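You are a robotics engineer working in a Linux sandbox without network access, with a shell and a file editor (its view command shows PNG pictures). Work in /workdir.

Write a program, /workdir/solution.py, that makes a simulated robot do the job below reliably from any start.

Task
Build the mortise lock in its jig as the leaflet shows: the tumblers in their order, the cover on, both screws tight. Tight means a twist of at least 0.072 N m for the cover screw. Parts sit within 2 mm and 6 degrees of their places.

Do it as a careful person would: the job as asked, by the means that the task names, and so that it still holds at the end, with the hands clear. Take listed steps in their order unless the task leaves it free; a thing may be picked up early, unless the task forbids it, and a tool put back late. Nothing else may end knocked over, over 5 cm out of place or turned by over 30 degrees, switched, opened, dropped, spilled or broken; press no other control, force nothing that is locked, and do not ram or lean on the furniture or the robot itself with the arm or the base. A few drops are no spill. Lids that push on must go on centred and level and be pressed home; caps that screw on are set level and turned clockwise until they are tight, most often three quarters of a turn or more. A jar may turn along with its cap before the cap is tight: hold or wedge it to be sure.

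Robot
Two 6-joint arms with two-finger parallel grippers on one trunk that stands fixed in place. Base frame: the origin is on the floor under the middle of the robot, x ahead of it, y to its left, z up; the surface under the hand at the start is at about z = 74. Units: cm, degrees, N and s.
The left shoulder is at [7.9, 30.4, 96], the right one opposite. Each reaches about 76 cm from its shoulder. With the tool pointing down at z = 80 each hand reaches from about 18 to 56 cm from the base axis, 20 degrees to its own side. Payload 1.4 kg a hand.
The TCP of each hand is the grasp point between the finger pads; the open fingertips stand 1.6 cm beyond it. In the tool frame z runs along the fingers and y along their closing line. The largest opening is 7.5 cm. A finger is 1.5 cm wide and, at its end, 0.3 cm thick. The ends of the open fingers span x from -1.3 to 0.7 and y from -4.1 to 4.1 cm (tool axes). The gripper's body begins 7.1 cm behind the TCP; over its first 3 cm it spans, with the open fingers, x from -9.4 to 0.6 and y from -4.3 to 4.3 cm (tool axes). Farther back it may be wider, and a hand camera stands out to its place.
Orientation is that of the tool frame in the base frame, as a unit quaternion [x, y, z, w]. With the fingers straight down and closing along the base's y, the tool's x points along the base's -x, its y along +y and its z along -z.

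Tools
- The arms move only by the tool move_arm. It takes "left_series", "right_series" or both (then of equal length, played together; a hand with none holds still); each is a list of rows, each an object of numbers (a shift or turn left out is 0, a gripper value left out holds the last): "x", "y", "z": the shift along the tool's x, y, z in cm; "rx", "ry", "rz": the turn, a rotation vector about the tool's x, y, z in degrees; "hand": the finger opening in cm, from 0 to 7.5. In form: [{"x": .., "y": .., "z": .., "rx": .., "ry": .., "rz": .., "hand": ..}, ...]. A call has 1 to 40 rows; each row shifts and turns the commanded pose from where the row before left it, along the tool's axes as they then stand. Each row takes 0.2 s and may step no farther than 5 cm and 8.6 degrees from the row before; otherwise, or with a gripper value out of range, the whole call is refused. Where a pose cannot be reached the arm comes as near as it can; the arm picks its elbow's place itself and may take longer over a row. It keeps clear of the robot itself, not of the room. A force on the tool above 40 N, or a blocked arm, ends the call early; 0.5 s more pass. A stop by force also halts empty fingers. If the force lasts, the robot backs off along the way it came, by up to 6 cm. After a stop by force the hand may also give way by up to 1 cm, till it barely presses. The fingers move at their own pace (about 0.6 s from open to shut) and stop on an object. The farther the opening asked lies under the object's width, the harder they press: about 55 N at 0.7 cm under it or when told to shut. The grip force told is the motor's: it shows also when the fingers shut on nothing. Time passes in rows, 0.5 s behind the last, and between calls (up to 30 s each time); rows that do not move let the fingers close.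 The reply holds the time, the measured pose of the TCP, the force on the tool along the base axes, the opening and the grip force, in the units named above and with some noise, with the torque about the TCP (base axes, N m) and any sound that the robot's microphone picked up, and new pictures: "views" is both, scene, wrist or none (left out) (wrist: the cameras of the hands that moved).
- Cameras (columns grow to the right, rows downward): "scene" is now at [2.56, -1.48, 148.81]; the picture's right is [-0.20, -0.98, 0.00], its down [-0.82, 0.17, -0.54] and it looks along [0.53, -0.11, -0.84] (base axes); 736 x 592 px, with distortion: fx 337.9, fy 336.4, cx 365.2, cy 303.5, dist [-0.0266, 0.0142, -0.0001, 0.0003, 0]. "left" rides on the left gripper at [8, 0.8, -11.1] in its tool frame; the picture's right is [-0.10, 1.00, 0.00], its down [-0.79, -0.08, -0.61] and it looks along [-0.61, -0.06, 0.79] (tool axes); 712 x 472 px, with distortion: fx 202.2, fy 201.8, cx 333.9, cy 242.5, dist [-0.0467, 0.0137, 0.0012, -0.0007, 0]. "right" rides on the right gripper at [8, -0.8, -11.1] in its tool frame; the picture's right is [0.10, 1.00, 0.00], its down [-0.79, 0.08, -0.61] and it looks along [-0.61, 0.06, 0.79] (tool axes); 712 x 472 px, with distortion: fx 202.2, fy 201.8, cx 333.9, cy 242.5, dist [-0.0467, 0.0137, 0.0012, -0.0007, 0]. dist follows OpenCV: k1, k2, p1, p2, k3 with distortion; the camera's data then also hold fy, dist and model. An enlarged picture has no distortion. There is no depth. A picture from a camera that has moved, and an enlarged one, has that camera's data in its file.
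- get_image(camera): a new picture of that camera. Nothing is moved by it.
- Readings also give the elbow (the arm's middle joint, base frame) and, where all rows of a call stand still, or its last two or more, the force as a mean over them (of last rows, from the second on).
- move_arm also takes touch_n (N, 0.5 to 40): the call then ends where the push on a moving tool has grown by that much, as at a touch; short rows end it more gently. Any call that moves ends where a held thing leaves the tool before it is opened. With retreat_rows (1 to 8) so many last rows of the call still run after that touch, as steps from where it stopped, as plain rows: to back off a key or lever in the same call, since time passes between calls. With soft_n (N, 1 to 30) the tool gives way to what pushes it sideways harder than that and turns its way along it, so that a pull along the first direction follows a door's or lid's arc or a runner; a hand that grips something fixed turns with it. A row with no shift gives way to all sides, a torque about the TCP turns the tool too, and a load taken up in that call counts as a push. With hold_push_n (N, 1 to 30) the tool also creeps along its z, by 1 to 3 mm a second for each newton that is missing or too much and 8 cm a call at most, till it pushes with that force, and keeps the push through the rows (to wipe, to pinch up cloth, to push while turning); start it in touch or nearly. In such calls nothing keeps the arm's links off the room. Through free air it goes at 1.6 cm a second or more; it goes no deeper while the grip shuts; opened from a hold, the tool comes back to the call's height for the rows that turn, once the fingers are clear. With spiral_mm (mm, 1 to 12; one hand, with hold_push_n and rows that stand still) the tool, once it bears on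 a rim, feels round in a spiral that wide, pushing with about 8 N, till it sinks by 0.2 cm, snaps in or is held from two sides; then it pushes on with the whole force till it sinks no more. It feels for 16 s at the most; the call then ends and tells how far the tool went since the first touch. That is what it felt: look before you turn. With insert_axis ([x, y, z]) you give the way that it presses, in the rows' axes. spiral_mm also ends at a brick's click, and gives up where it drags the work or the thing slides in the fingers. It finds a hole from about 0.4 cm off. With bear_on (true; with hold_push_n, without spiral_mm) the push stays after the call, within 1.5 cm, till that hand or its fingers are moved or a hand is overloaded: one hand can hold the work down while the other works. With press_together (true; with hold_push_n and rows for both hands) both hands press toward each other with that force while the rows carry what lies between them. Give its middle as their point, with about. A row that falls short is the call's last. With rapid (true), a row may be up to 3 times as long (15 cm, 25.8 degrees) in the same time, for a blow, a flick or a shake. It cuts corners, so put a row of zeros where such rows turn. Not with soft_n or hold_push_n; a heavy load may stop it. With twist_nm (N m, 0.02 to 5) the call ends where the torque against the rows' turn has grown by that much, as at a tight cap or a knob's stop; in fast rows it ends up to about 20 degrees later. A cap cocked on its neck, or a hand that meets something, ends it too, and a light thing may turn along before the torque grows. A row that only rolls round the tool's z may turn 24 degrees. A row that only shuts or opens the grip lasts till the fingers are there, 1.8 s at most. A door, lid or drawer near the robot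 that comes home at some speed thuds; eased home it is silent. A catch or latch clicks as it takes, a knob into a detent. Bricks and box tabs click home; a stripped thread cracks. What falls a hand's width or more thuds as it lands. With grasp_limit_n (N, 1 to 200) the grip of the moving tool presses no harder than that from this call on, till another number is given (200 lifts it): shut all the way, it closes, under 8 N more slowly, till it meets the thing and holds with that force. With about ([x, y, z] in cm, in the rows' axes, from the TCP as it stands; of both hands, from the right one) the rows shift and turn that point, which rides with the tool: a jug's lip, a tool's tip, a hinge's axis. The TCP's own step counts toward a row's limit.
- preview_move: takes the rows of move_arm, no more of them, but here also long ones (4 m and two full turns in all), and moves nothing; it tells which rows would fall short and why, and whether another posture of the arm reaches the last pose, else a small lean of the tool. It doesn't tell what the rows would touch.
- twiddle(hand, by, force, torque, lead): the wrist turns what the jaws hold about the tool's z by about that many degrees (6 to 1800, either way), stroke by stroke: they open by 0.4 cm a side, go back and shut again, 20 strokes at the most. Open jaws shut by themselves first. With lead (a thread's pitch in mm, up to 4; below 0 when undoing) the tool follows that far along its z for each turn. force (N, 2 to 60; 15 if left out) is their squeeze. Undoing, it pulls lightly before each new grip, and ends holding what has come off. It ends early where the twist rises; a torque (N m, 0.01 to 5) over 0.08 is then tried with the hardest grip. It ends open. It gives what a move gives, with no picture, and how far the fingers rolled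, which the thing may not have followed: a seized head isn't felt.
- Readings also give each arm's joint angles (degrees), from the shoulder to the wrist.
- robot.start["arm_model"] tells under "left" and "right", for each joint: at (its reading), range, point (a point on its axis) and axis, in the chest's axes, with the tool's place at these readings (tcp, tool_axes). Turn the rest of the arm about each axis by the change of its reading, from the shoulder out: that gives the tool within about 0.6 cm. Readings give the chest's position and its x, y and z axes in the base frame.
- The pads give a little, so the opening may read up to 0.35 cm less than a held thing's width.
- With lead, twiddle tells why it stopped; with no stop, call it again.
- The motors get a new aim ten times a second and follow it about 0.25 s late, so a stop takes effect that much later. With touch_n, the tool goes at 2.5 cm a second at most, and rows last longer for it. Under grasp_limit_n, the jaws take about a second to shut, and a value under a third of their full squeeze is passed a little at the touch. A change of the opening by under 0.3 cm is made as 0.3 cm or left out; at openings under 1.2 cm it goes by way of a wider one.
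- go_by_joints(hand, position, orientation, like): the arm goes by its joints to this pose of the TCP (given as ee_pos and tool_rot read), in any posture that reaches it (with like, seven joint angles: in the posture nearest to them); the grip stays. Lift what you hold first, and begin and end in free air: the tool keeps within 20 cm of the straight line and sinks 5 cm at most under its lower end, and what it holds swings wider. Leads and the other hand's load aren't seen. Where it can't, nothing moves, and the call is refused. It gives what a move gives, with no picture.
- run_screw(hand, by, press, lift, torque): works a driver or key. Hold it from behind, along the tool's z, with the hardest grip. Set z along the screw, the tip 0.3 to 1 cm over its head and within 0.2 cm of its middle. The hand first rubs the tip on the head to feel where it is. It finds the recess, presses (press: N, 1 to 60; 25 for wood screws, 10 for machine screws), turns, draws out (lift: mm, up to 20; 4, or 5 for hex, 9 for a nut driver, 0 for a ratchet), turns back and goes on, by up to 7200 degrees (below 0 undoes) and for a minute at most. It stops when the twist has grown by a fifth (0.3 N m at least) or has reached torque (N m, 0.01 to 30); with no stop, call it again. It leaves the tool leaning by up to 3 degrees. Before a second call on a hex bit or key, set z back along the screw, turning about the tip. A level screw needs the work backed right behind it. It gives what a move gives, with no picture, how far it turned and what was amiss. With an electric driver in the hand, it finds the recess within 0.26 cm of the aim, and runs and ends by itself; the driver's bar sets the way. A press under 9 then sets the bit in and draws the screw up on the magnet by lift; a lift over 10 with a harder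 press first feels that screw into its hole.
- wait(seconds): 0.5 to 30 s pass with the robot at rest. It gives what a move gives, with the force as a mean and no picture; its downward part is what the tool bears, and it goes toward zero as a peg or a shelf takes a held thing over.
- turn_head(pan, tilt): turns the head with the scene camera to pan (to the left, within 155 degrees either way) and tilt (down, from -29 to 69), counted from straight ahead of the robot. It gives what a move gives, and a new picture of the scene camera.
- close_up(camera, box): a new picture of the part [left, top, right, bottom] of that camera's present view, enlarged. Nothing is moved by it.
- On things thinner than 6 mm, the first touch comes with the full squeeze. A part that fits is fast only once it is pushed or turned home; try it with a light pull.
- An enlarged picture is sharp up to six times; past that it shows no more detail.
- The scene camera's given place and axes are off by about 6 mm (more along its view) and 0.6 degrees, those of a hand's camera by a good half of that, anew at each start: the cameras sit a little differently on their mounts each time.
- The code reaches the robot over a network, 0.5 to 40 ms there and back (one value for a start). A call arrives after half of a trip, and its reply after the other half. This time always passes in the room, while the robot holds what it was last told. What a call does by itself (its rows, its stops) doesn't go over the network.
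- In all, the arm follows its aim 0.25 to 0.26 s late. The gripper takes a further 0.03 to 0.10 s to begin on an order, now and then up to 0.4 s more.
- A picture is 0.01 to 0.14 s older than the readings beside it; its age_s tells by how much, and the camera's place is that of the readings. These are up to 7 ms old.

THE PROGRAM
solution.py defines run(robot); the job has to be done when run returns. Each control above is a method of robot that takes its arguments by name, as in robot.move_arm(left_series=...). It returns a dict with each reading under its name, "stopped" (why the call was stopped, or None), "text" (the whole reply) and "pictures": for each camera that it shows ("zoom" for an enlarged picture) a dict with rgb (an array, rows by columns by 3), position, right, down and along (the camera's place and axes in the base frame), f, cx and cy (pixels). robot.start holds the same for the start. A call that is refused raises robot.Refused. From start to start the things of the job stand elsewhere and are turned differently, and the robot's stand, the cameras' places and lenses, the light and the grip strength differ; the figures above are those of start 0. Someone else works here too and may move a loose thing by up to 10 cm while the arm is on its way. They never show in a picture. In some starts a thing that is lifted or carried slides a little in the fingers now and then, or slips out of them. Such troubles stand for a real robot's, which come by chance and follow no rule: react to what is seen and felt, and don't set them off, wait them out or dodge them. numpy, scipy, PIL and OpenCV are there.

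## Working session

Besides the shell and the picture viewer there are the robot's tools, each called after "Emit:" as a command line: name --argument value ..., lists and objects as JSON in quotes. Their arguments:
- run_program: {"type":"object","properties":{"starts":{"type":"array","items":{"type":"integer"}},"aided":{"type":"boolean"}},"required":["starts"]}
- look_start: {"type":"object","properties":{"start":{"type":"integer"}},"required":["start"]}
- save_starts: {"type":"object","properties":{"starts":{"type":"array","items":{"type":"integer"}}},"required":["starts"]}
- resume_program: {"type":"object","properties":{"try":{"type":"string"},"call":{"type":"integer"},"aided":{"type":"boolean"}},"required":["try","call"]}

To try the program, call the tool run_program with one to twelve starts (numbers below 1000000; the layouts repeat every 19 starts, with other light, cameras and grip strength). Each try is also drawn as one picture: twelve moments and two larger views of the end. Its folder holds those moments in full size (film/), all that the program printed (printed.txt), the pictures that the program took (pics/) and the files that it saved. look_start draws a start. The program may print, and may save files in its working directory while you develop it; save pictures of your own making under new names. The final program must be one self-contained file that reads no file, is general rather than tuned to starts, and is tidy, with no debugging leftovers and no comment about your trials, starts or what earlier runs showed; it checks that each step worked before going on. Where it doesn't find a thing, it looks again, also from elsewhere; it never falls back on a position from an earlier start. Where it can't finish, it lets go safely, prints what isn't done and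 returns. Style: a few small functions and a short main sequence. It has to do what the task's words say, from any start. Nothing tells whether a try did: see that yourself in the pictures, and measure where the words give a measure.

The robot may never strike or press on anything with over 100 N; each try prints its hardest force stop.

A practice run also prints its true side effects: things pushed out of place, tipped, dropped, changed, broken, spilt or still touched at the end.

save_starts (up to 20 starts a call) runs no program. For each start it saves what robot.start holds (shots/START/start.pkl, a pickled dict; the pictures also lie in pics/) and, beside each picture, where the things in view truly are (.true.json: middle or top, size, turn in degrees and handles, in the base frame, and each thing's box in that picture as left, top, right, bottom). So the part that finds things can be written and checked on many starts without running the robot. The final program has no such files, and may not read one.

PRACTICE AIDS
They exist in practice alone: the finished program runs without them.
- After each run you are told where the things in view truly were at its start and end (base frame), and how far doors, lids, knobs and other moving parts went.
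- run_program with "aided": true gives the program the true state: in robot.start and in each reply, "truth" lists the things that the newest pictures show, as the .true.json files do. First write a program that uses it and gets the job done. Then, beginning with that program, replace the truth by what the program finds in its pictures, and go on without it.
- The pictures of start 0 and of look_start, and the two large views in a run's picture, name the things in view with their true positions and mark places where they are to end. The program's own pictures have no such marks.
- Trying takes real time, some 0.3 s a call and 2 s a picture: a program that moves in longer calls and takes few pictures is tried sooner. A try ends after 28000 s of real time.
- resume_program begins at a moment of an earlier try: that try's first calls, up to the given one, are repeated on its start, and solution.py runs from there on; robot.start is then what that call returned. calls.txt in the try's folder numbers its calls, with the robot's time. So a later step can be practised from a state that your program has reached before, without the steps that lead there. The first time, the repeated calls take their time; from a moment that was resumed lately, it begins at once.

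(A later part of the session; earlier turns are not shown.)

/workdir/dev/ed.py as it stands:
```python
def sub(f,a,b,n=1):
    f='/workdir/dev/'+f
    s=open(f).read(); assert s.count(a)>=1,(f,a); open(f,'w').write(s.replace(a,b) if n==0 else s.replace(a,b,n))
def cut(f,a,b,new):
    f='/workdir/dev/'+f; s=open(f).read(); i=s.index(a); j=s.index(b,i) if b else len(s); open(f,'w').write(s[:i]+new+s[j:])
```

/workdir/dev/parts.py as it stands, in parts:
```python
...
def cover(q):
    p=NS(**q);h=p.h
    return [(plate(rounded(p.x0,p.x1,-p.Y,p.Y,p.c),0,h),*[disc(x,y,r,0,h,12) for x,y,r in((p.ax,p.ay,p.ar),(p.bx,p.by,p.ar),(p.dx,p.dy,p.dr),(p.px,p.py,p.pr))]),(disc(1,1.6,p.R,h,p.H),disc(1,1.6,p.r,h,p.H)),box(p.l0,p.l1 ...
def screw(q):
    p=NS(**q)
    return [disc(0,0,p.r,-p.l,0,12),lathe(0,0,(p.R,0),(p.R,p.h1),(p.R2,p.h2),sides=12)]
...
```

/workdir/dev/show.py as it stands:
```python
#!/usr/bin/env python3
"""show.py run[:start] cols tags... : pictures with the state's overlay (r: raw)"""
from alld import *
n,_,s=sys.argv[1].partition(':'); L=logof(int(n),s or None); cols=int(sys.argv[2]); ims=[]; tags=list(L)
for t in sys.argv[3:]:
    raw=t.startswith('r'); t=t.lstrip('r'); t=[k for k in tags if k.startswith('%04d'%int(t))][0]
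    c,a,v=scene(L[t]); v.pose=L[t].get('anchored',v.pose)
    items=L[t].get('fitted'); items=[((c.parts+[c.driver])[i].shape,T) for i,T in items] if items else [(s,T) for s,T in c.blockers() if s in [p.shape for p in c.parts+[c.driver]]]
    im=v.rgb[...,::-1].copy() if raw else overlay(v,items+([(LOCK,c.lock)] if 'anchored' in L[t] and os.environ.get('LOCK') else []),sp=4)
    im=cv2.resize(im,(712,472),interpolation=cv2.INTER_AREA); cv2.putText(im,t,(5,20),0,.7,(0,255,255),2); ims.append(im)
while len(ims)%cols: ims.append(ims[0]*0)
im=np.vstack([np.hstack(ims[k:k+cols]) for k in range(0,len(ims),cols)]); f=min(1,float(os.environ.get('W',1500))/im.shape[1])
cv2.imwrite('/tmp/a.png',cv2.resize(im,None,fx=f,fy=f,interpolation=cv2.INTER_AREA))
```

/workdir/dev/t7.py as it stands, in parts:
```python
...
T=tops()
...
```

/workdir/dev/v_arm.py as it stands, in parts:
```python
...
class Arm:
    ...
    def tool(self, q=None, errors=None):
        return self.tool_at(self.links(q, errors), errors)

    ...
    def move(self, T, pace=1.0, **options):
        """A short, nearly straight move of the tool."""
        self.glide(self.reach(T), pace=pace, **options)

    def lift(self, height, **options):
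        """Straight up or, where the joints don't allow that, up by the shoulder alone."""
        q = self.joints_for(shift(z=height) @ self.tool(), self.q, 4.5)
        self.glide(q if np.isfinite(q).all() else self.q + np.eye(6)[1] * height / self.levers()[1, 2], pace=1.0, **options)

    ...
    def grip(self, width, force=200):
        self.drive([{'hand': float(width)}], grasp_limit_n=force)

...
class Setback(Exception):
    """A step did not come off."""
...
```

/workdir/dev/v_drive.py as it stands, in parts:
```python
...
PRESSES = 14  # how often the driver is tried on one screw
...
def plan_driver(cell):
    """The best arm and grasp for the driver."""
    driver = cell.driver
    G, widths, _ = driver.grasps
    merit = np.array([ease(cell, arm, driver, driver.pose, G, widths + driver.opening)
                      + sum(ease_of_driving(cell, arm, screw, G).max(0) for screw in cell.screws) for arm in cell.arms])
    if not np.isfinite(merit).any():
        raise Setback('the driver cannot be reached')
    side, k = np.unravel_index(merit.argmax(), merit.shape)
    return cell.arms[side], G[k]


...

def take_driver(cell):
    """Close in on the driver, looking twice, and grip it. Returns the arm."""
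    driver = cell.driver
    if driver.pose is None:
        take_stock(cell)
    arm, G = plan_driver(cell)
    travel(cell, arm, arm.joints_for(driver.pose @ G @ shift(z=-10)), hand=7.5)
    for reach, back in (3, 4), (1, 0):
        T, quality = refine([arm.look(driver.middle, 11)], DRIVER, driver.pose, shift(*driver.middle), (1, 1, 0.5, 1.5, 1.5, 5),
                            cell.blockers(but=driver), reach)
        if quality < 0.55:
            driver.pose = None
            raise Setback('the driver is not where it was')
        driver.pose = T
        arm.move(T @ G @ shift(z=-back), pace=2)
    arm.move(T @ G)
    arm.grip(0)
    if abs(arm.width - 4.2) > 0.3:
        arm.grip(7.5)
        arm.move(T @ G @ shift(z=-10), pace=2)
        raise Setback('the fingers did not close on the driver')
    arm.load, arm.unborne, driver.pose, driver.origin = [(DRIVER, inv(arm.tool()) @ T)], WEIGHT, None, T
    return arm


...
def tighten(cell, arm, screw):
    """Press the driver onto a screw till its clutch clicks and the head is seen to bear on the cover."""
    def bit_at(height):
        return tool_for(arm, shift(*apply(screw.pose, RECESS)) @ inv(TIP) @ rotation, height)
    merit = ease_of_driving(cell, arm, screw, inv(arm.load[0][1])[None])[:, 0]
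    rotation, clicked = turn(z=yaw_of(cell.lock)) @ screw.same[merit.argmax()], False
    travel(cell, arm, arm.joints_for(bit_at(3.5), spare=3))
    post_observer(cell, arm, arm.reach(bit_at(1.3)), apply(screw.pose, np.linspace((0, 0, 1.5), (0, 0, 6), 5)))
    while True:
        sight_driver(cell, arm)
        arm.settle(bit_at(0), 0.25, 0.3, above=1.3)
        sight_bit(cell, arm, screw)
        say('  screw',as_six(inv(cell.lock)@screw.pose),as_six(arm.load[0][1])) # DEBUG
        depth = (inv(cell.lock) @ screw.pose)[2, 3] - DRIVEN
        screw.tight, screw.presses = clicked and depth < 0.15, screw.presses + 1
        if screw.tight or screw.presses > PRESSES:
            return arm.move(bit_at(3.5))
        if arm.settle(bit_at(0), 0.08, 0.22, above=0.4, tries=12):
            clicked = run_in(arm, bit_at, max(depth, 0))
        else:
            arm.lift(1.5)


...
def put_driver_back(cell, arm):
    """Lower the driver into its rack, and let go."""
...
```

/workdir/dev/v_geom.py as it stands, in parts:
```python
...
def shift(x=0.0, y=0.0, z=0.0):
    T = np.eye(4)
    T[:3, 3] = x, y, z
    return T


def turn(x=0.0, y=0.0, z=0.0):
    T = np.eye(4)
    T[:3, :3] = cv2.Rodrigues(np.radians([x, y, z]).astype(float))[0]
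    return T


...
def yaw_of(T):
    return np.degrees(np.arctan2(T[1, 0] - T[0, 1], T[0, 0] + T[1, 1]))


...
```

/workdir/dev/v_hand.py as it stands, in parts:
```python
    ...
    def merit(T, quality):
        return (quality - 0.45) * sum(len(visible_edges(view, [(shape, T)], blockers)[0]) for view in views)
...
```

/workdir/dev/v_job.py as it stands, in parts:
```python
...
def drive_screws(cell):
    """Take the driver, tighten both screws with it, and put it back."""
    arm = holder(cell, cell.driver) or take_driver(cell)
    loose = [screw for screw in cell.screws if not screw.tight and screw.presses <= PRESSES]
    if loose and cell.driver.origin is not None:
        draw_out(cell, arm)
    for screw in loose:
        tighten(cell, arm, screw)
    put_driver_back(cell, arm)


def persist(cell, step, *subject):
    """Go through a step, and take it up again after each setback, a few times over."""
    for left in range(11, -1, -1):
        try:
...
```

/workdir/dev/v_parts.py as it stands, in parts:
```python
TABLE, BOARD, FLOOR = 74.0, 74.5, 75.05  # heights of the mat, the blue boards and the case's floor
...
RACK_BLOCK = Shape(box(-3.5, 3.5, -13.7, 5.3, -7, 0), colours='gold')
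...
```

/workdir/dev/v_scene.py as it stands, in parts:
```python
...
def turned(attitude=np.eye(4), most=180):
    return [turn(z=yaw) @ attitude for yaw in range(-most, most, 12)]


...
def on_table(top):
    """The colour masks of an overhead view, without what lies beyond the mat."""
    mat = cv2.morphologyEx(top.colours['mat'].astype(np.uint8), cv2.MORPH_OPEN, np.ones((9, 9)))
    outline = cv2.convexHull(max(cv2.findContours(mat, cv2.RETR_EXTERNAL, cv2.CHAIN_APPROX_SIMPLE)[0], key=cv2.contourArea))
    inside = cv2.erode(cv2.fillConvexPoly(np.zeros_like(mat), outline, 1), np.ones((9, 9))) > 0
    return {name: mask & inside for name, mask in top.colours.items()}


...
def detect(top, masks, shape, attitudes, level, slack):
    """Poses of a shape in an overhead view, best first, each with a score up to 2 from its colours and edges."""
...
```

View /tmp/a.png

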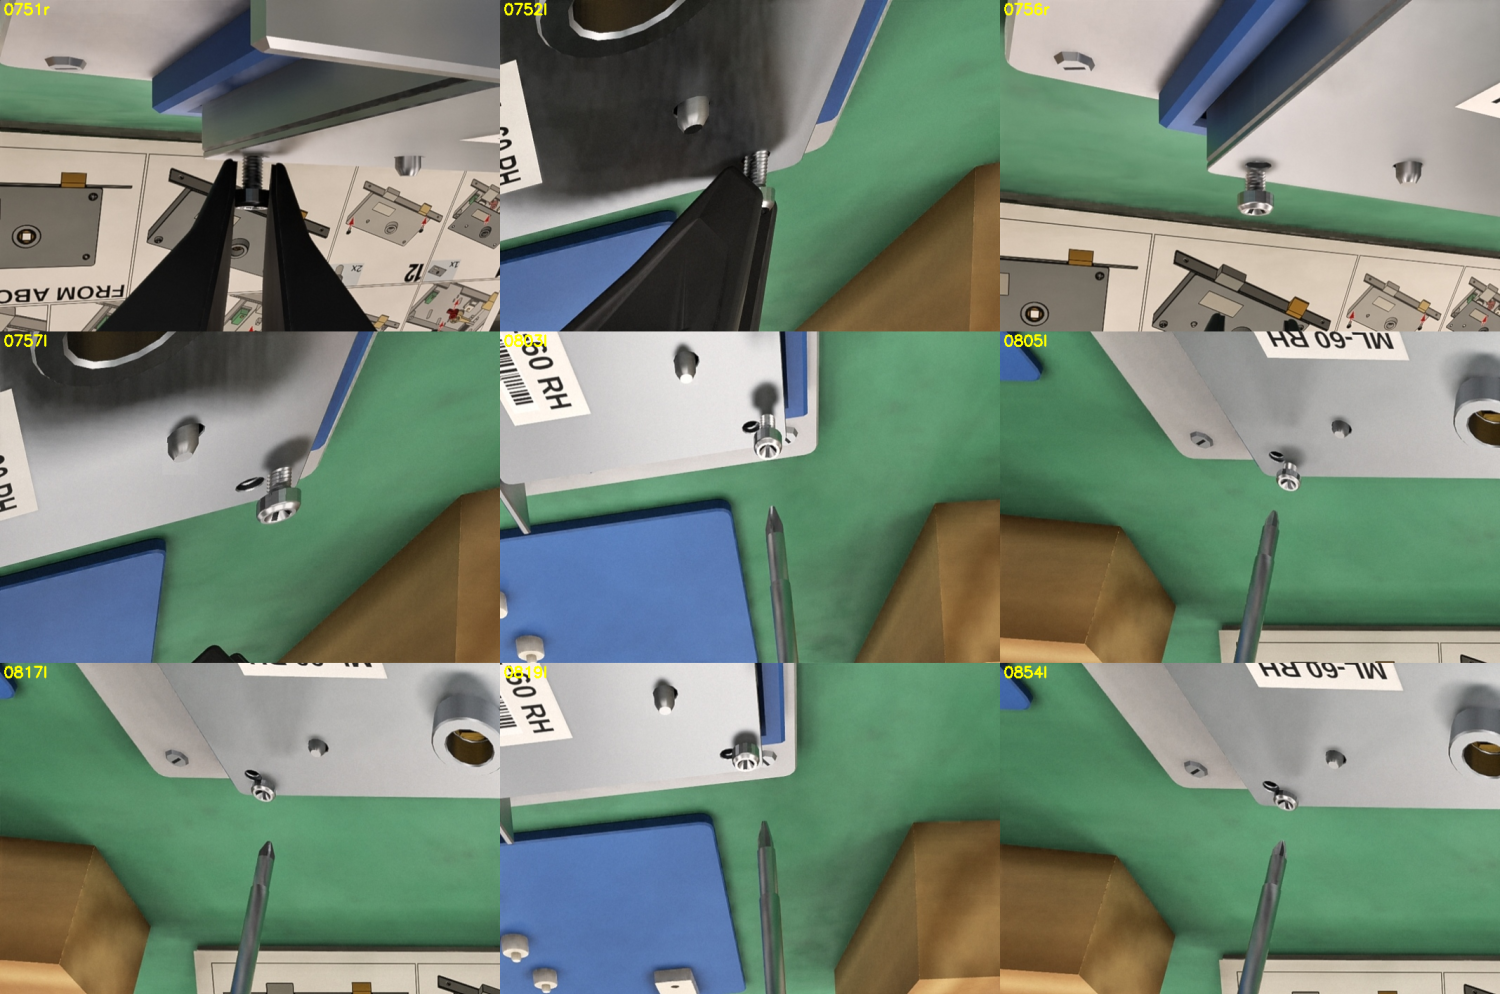

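```bash
cd /workdir/dev; ./lg 056_start126 "^left_\|^right_\|^right j\|^chest\|^head\|guesses\|grip 0" | sed -n '/^67[1-9]/,/===== driver/p' | grep "lock\|post_\|settle" | cut -c1-160 | tail -50; LOCK=1 ./show.py 56:126 2 748 752 757 720
```

```text
673 post_observer h-110 t45 [-5. 26. 18.] own [-14. -6. 2.]
674 lock 0674r q .81 [-.45 .05 -.1 .01 -.36 -.07]
675 lock 0675l q .80 [-.02 -.2 .28 .14 .01 -.28]
676 settle 20,-0,34
677 lock 0677r q .62 [.21 .45 -.08 .06 -.55 .33]
678 lock 0678l q .81 [-.2 -.06 -.06 .14 .37 -.4 ]
679 settle 14,4,39
681 lock 0681r q .62 [-.03 -.1 .04 -.71 -.23 .03]
682 lock 0682l q .82 [-.24 -.07 -.07 .13 .43 -.35]
686 settle -7,2,8 -4,-3,6 1,-2,21
687 lock 0687r q .60 [-.04 .1 -.08 -.78 -.23 -.16]
688 lock 0688l q .83 [-.24 -.08 -.07 .1 .33 -.35]
690 settle 28,7,65 18,7,39
692 lock 0692r q .62 [-.17 -.05 .13 -.88 -.45 -.01]
693 lock 0693l q .82 [-.23 -.1 -.06 .08 .44 -.27]
695 settle 14,-7,24
696 lock 0696r q .64 [.1 -.03 -.06 .08 -.18 .11]
697 lock 0697l q .82 [-.25 -.1 -.07 .05 .37 -.34]
698 settle 13,-4,39
700 lock 0700r q .71 [.03 -.07 .09 .13 -.44 .02]
701 lock 0701l q .82 [-.24 -.1 -.05 .07 .39 -.29]
703 settle 18,2,30
704 lock 0704r q .63 [-.03 .1 -.09 .14 -.5 .13]
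705 lock 0705l q .82 [-.23 -.09 -.06 .02 .38 -.3 ]
706 settle 8,4,27
708 lock 0708r q .68 [. .01 .07 -.35 -.36 .02]
709 lock 0709l q .83 [-.24 -.08 -.04 .06 .43 -.27]
713 settle 4,-21,8 -2,-7,10 5,0,33
714 lock 0714r q .62 [.07 .02 -.12 .14 -.4 .23]
715 lock 0715l q .82 [-.25 -.1 -.05 .02 .38 -.31]
717 settle 20,2,35 12,-1,32
719 lock 0719r q .67 [-.06 -.04 .08 -.26 -.39 -.06]
720 lock 0720l q .82 [-.21 -.08 -.05 .02 .46 -.21]
736 settle 8,11,-1 -3,-4,0
743 post_observer h-110 t60 [-3. 24. 10.] own [-14. -6. 1.]
744 lock 0744r q .67 [-.11 -.03 -.09 .36 -.63 .56]
745 lock 0745l q .83 [-.01 .15 -.12 .14 -. -.15]
746 settle 22,10,40
747 lock 0747r q .66 [.04 .09 .01 .16 -.71 .14]
748 lock 0748l q .80 [-.12 .01 -. -.15 .32 -.18]
749 settle 12,4,48
751 lock 0751r q .69 [.1 -.05 .08 .34 -.19 .31]
752 lock 0752l q .77 [-.14 -.06 .05 .02 -.08 .06]
756 lock 0756r q .71 [-.19 -.08 -.19 .07 -.44 -.08]
757 lock 0757l q .74 [-.17 -.06 .04 -.12 -.74 .06]
```

View /tmp/a.png

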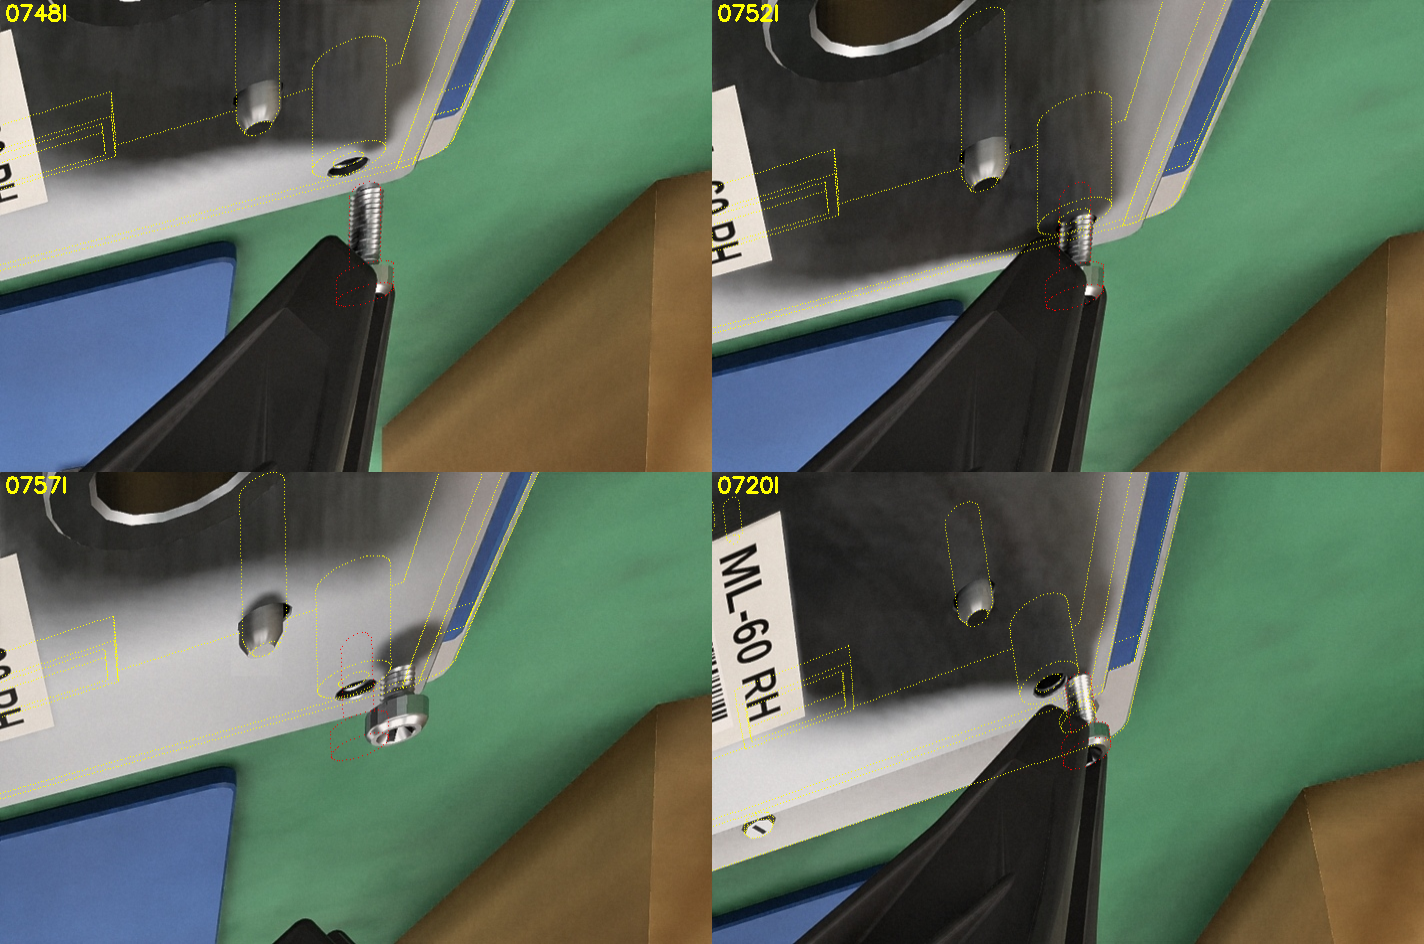

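```bash
cd /workdir/dev; cat > /tmp/e1.py <<'EOF'
from ed import *
sub('v_drive.py',"""def take_driver(cell):""","""def leave_driver(arm):
    \"\"\"Open the hand and take it off the driver: back along the fingers or, where the arm can't do that, up.\"\"\"
    arm.grip(7.5)
    arm.load = []
    try:
        arm.move(arm.tool() @ shift(z=-10), pace=2)
    except Setback:
        arm.lift(10)


def take_driver(cell):""")
sub('v_drive.py',"""        arm.grip(7.5)
        arm.move(T @ G @ shift(z=-10), pace=2)
""","        leave_driver(arm)\n")
sub('v_drive.py',"""    arm.grip(7.5)
    arm.load, driver.pose = [], driver.origin
    arm.move(arm.tool() @ shift(z=-10), pace=2)
""","""    driver.pose = driver.origin
    leave_driver(arm)
""")
sub('v_drive.py',"""    \"\"\"Press the driver onto a screw till its clutch clicks and the head is seen to bear on the cover.\"\"\"""","""    \"\"\"Press the driver onto a screw, if this hold on it allows that, till its clutch clicks and the head bears on the cover.\"\"\"""")
sub('v_drive.py',"""    rotation, clicked = turn(z=yaw_of(cell.lock)) @ screw.same[merit.argmax()], False
""","""    if not np.isfinite(merit).any():
        return
    rotation, clicked = turn(z=yaw_of(cell.lock)) @ screw.same[merit.argmax()], False
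""")
sub('v_job.py',"""    put_driver_back(cell, arm)


def persist""","""    put_driver_back(cell, arm)
    if any(not screw.tight and screw.presses <= PRESSES for screw in loose):
        raise Setback('the driver has turned in the fingers')


def persist""")
EOF
PYTHONPATH=$PYTHONPATH:. python3 /tmp/e1.py; ./m x_log x_log2; (timeout 550 python3 t7.py 19 20 21 22 23 24 25 > /tmp/o1.txt 2>&1 & timeout 550 python3 t7.py 26 27 28 29 30 31 32 > /tmp/o2.txt 2>&1; wait); cat /tmp/o1.txt /tmp/o2.txt
```

```text
19 21s motor l e58 0s; deadbolt rr 1s; left screw rr 4s; right screw rr 4s; drv right h-0 t42 d3.5 tw0 e76
20 26s UNCOVER ('right', array([ 42., -54.])); switch r^r 1s; brass tumbler rr 3s; right screw rr 7s; drv right h-0 t30 d3.5 tw0 e74
21 30s switch rr e58 5s; motor lr 4s; latch ll 2s; follower lr 6s; rocker lr 5s; deadbolt rr 1s; cover ll 1s; left screw rr 3s; right screw rr 2s; drv right h-0 t66 d5.0 tw0 e75
22 15s rocker l^l^ll 9s; cover r e58 1s; drv right h-0 t42 d3.5 tw0 e74
23 15s motor rr 2s; latch l e57 0s; follower ll 3s; deadbolt rr 1s; left screw rr 3s; drv right h-0 t45 d5.0 tw0 e76
24 15s latch rr 2s; rocker rr 4s; left screw rr 3s; right screw rr 2s; drv right h-0 t57 d5.0 tw0 e75
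25 10s left screw rl 3s; drv right h-0 t51 d5.0 tw0 e77
26 19s latch ll 2s; cover r e56 1s; left screw rr 4s; drv right h-0 t45 d5.0 tw0 e77
27 17s latch rr 4s; right screw rr 3s; drv right h-0 t45 d5.0 tw0 e71
28 32s UNCOVER ('left', array([57., 45.])); motor lr 6s; spring rl 5s; follower lr 6s; brass tumbler MISSING 0s; left screw rl 5s; right screw lr 3s; drv right h-0 t63 d5.0 tw0 e76
Traceback (most recent call last):
  File "/workdir/dev/t7.py", line 22, in <module>
    c=stocked(s); out=[]; t0=time.time()
  File "/workdir/dev/t7.py", line 17, in stocked
    take_stock(c)
    ~~~~~~~~~~^^^
  File "v_cell", line 134, in take_stock
  File "v_cell", line 124, in find_fixtures
alld.Setback: the rack is not to be seen
```

```bash
cd /workdir/dev; grep -n "def tops" -A14 tools.py; cat > /tmp/t.py <<'EOF'
import sys; sys.argv=sys.argv[:1]
from t7 import *
for s in (28,29,30,31,32):
    top=T[s](); masks=on_table(top)
    f=detect(top,masks,RACK_BLOCK,turned(most=60),TABLE,(1,1,0.01,0.05,0.05,10))
    print(s,top.size,[('%.2f'%a,b[:3,3].round(1)) for a,b in f[:3]])
    if s==29: cv2.imwrite('/tmp/a.png',cv2.resize(top.rgb[...,::-1],None,fx=.6,fy=.6))
EOF
PYTHONPATH=$PYTHONPATH:. python3 /tmp/t.py; timeout 300 python3 t7.py 30 31 32
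```

```text
53:def tops():
54-    out={}
55-    for d in sorted(glob.glob('/workdir/runs/01[4-5]_start*')):
56-        n,s=os.path.basename(d).split('_start'); out[int(s)]=lambda n=int(n),s=s: load2(n,s)['top']
57-    return out
58-def truth(s):
59-    out={}
60-    for f in glob.glob('/workdir/shots/%d/**/*.true.json'%(s%19),recursive=True):
61-        for t in json.load(open(f))['things']:
62-            k=t['name']
63-            if k in out and np.linalg.norm(np.subtract(out[k]['centre'],t['centre']))>1: k+='2'
64-            out[k]=t
65-    return out
66-
67-def logof(n,start=None):
28 [2044 1064] [('1.53', array([ 69.9, -27.8,  81. ])), ('0.91', array([ 69.8, -27.4,  81. ])), ('0.80', array([ 67.5, -28. ,  81. ]))]
29 [2044 1064] [('0.63', array([ 77. , -27.7,  81. ])), ('0.61', array([ 72.7, -26.4,  81. ])), ('0.55', array([ 73.9, -26.6,  81. ]))]
30 [2044 1064] [('1.49', array([ 62.8, -23.2,  81. ])), ('0.86', array([ 60.7, -23.7,  81. ])), ('0.83', array([ 62.4, -22.5,  81. ]))]
31 [2044 1064] [('1.45', array([ 66.1, -34. ,  81. ])), ('0.94', array([ 64.9, -33.6,  81. ])), ('0.76', array([ 66. , -33.7,  81. ]))]
32 [2044 1064] [('1.53', array([ 70.8, -35.9,  81. ])), ('0.81', array([ 67.8, -35.6,  81. ])), ('0.70', array([ 71.6, -36.5,  81. ]))]
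30 13s motor ll 2s; latch ll 1s; rocker ll 5s; right screw MISSING 0s; drv right h-0 t48 d3.5 tw0 e78
31 20s motor lr 3s; cam lr 6s; rocker lr 4s; left screw rr 3s; drv right h-0 t51 d5.0 tw0 e74
32 18s motor l e48 2s; latch l e60 0s; spring lr 1s; follower rr 2s; rocker lr 5s; brass tumbler rr 1s; left screw rr 3s; drv right h-0 t66 d5.0 tw0 e72
```

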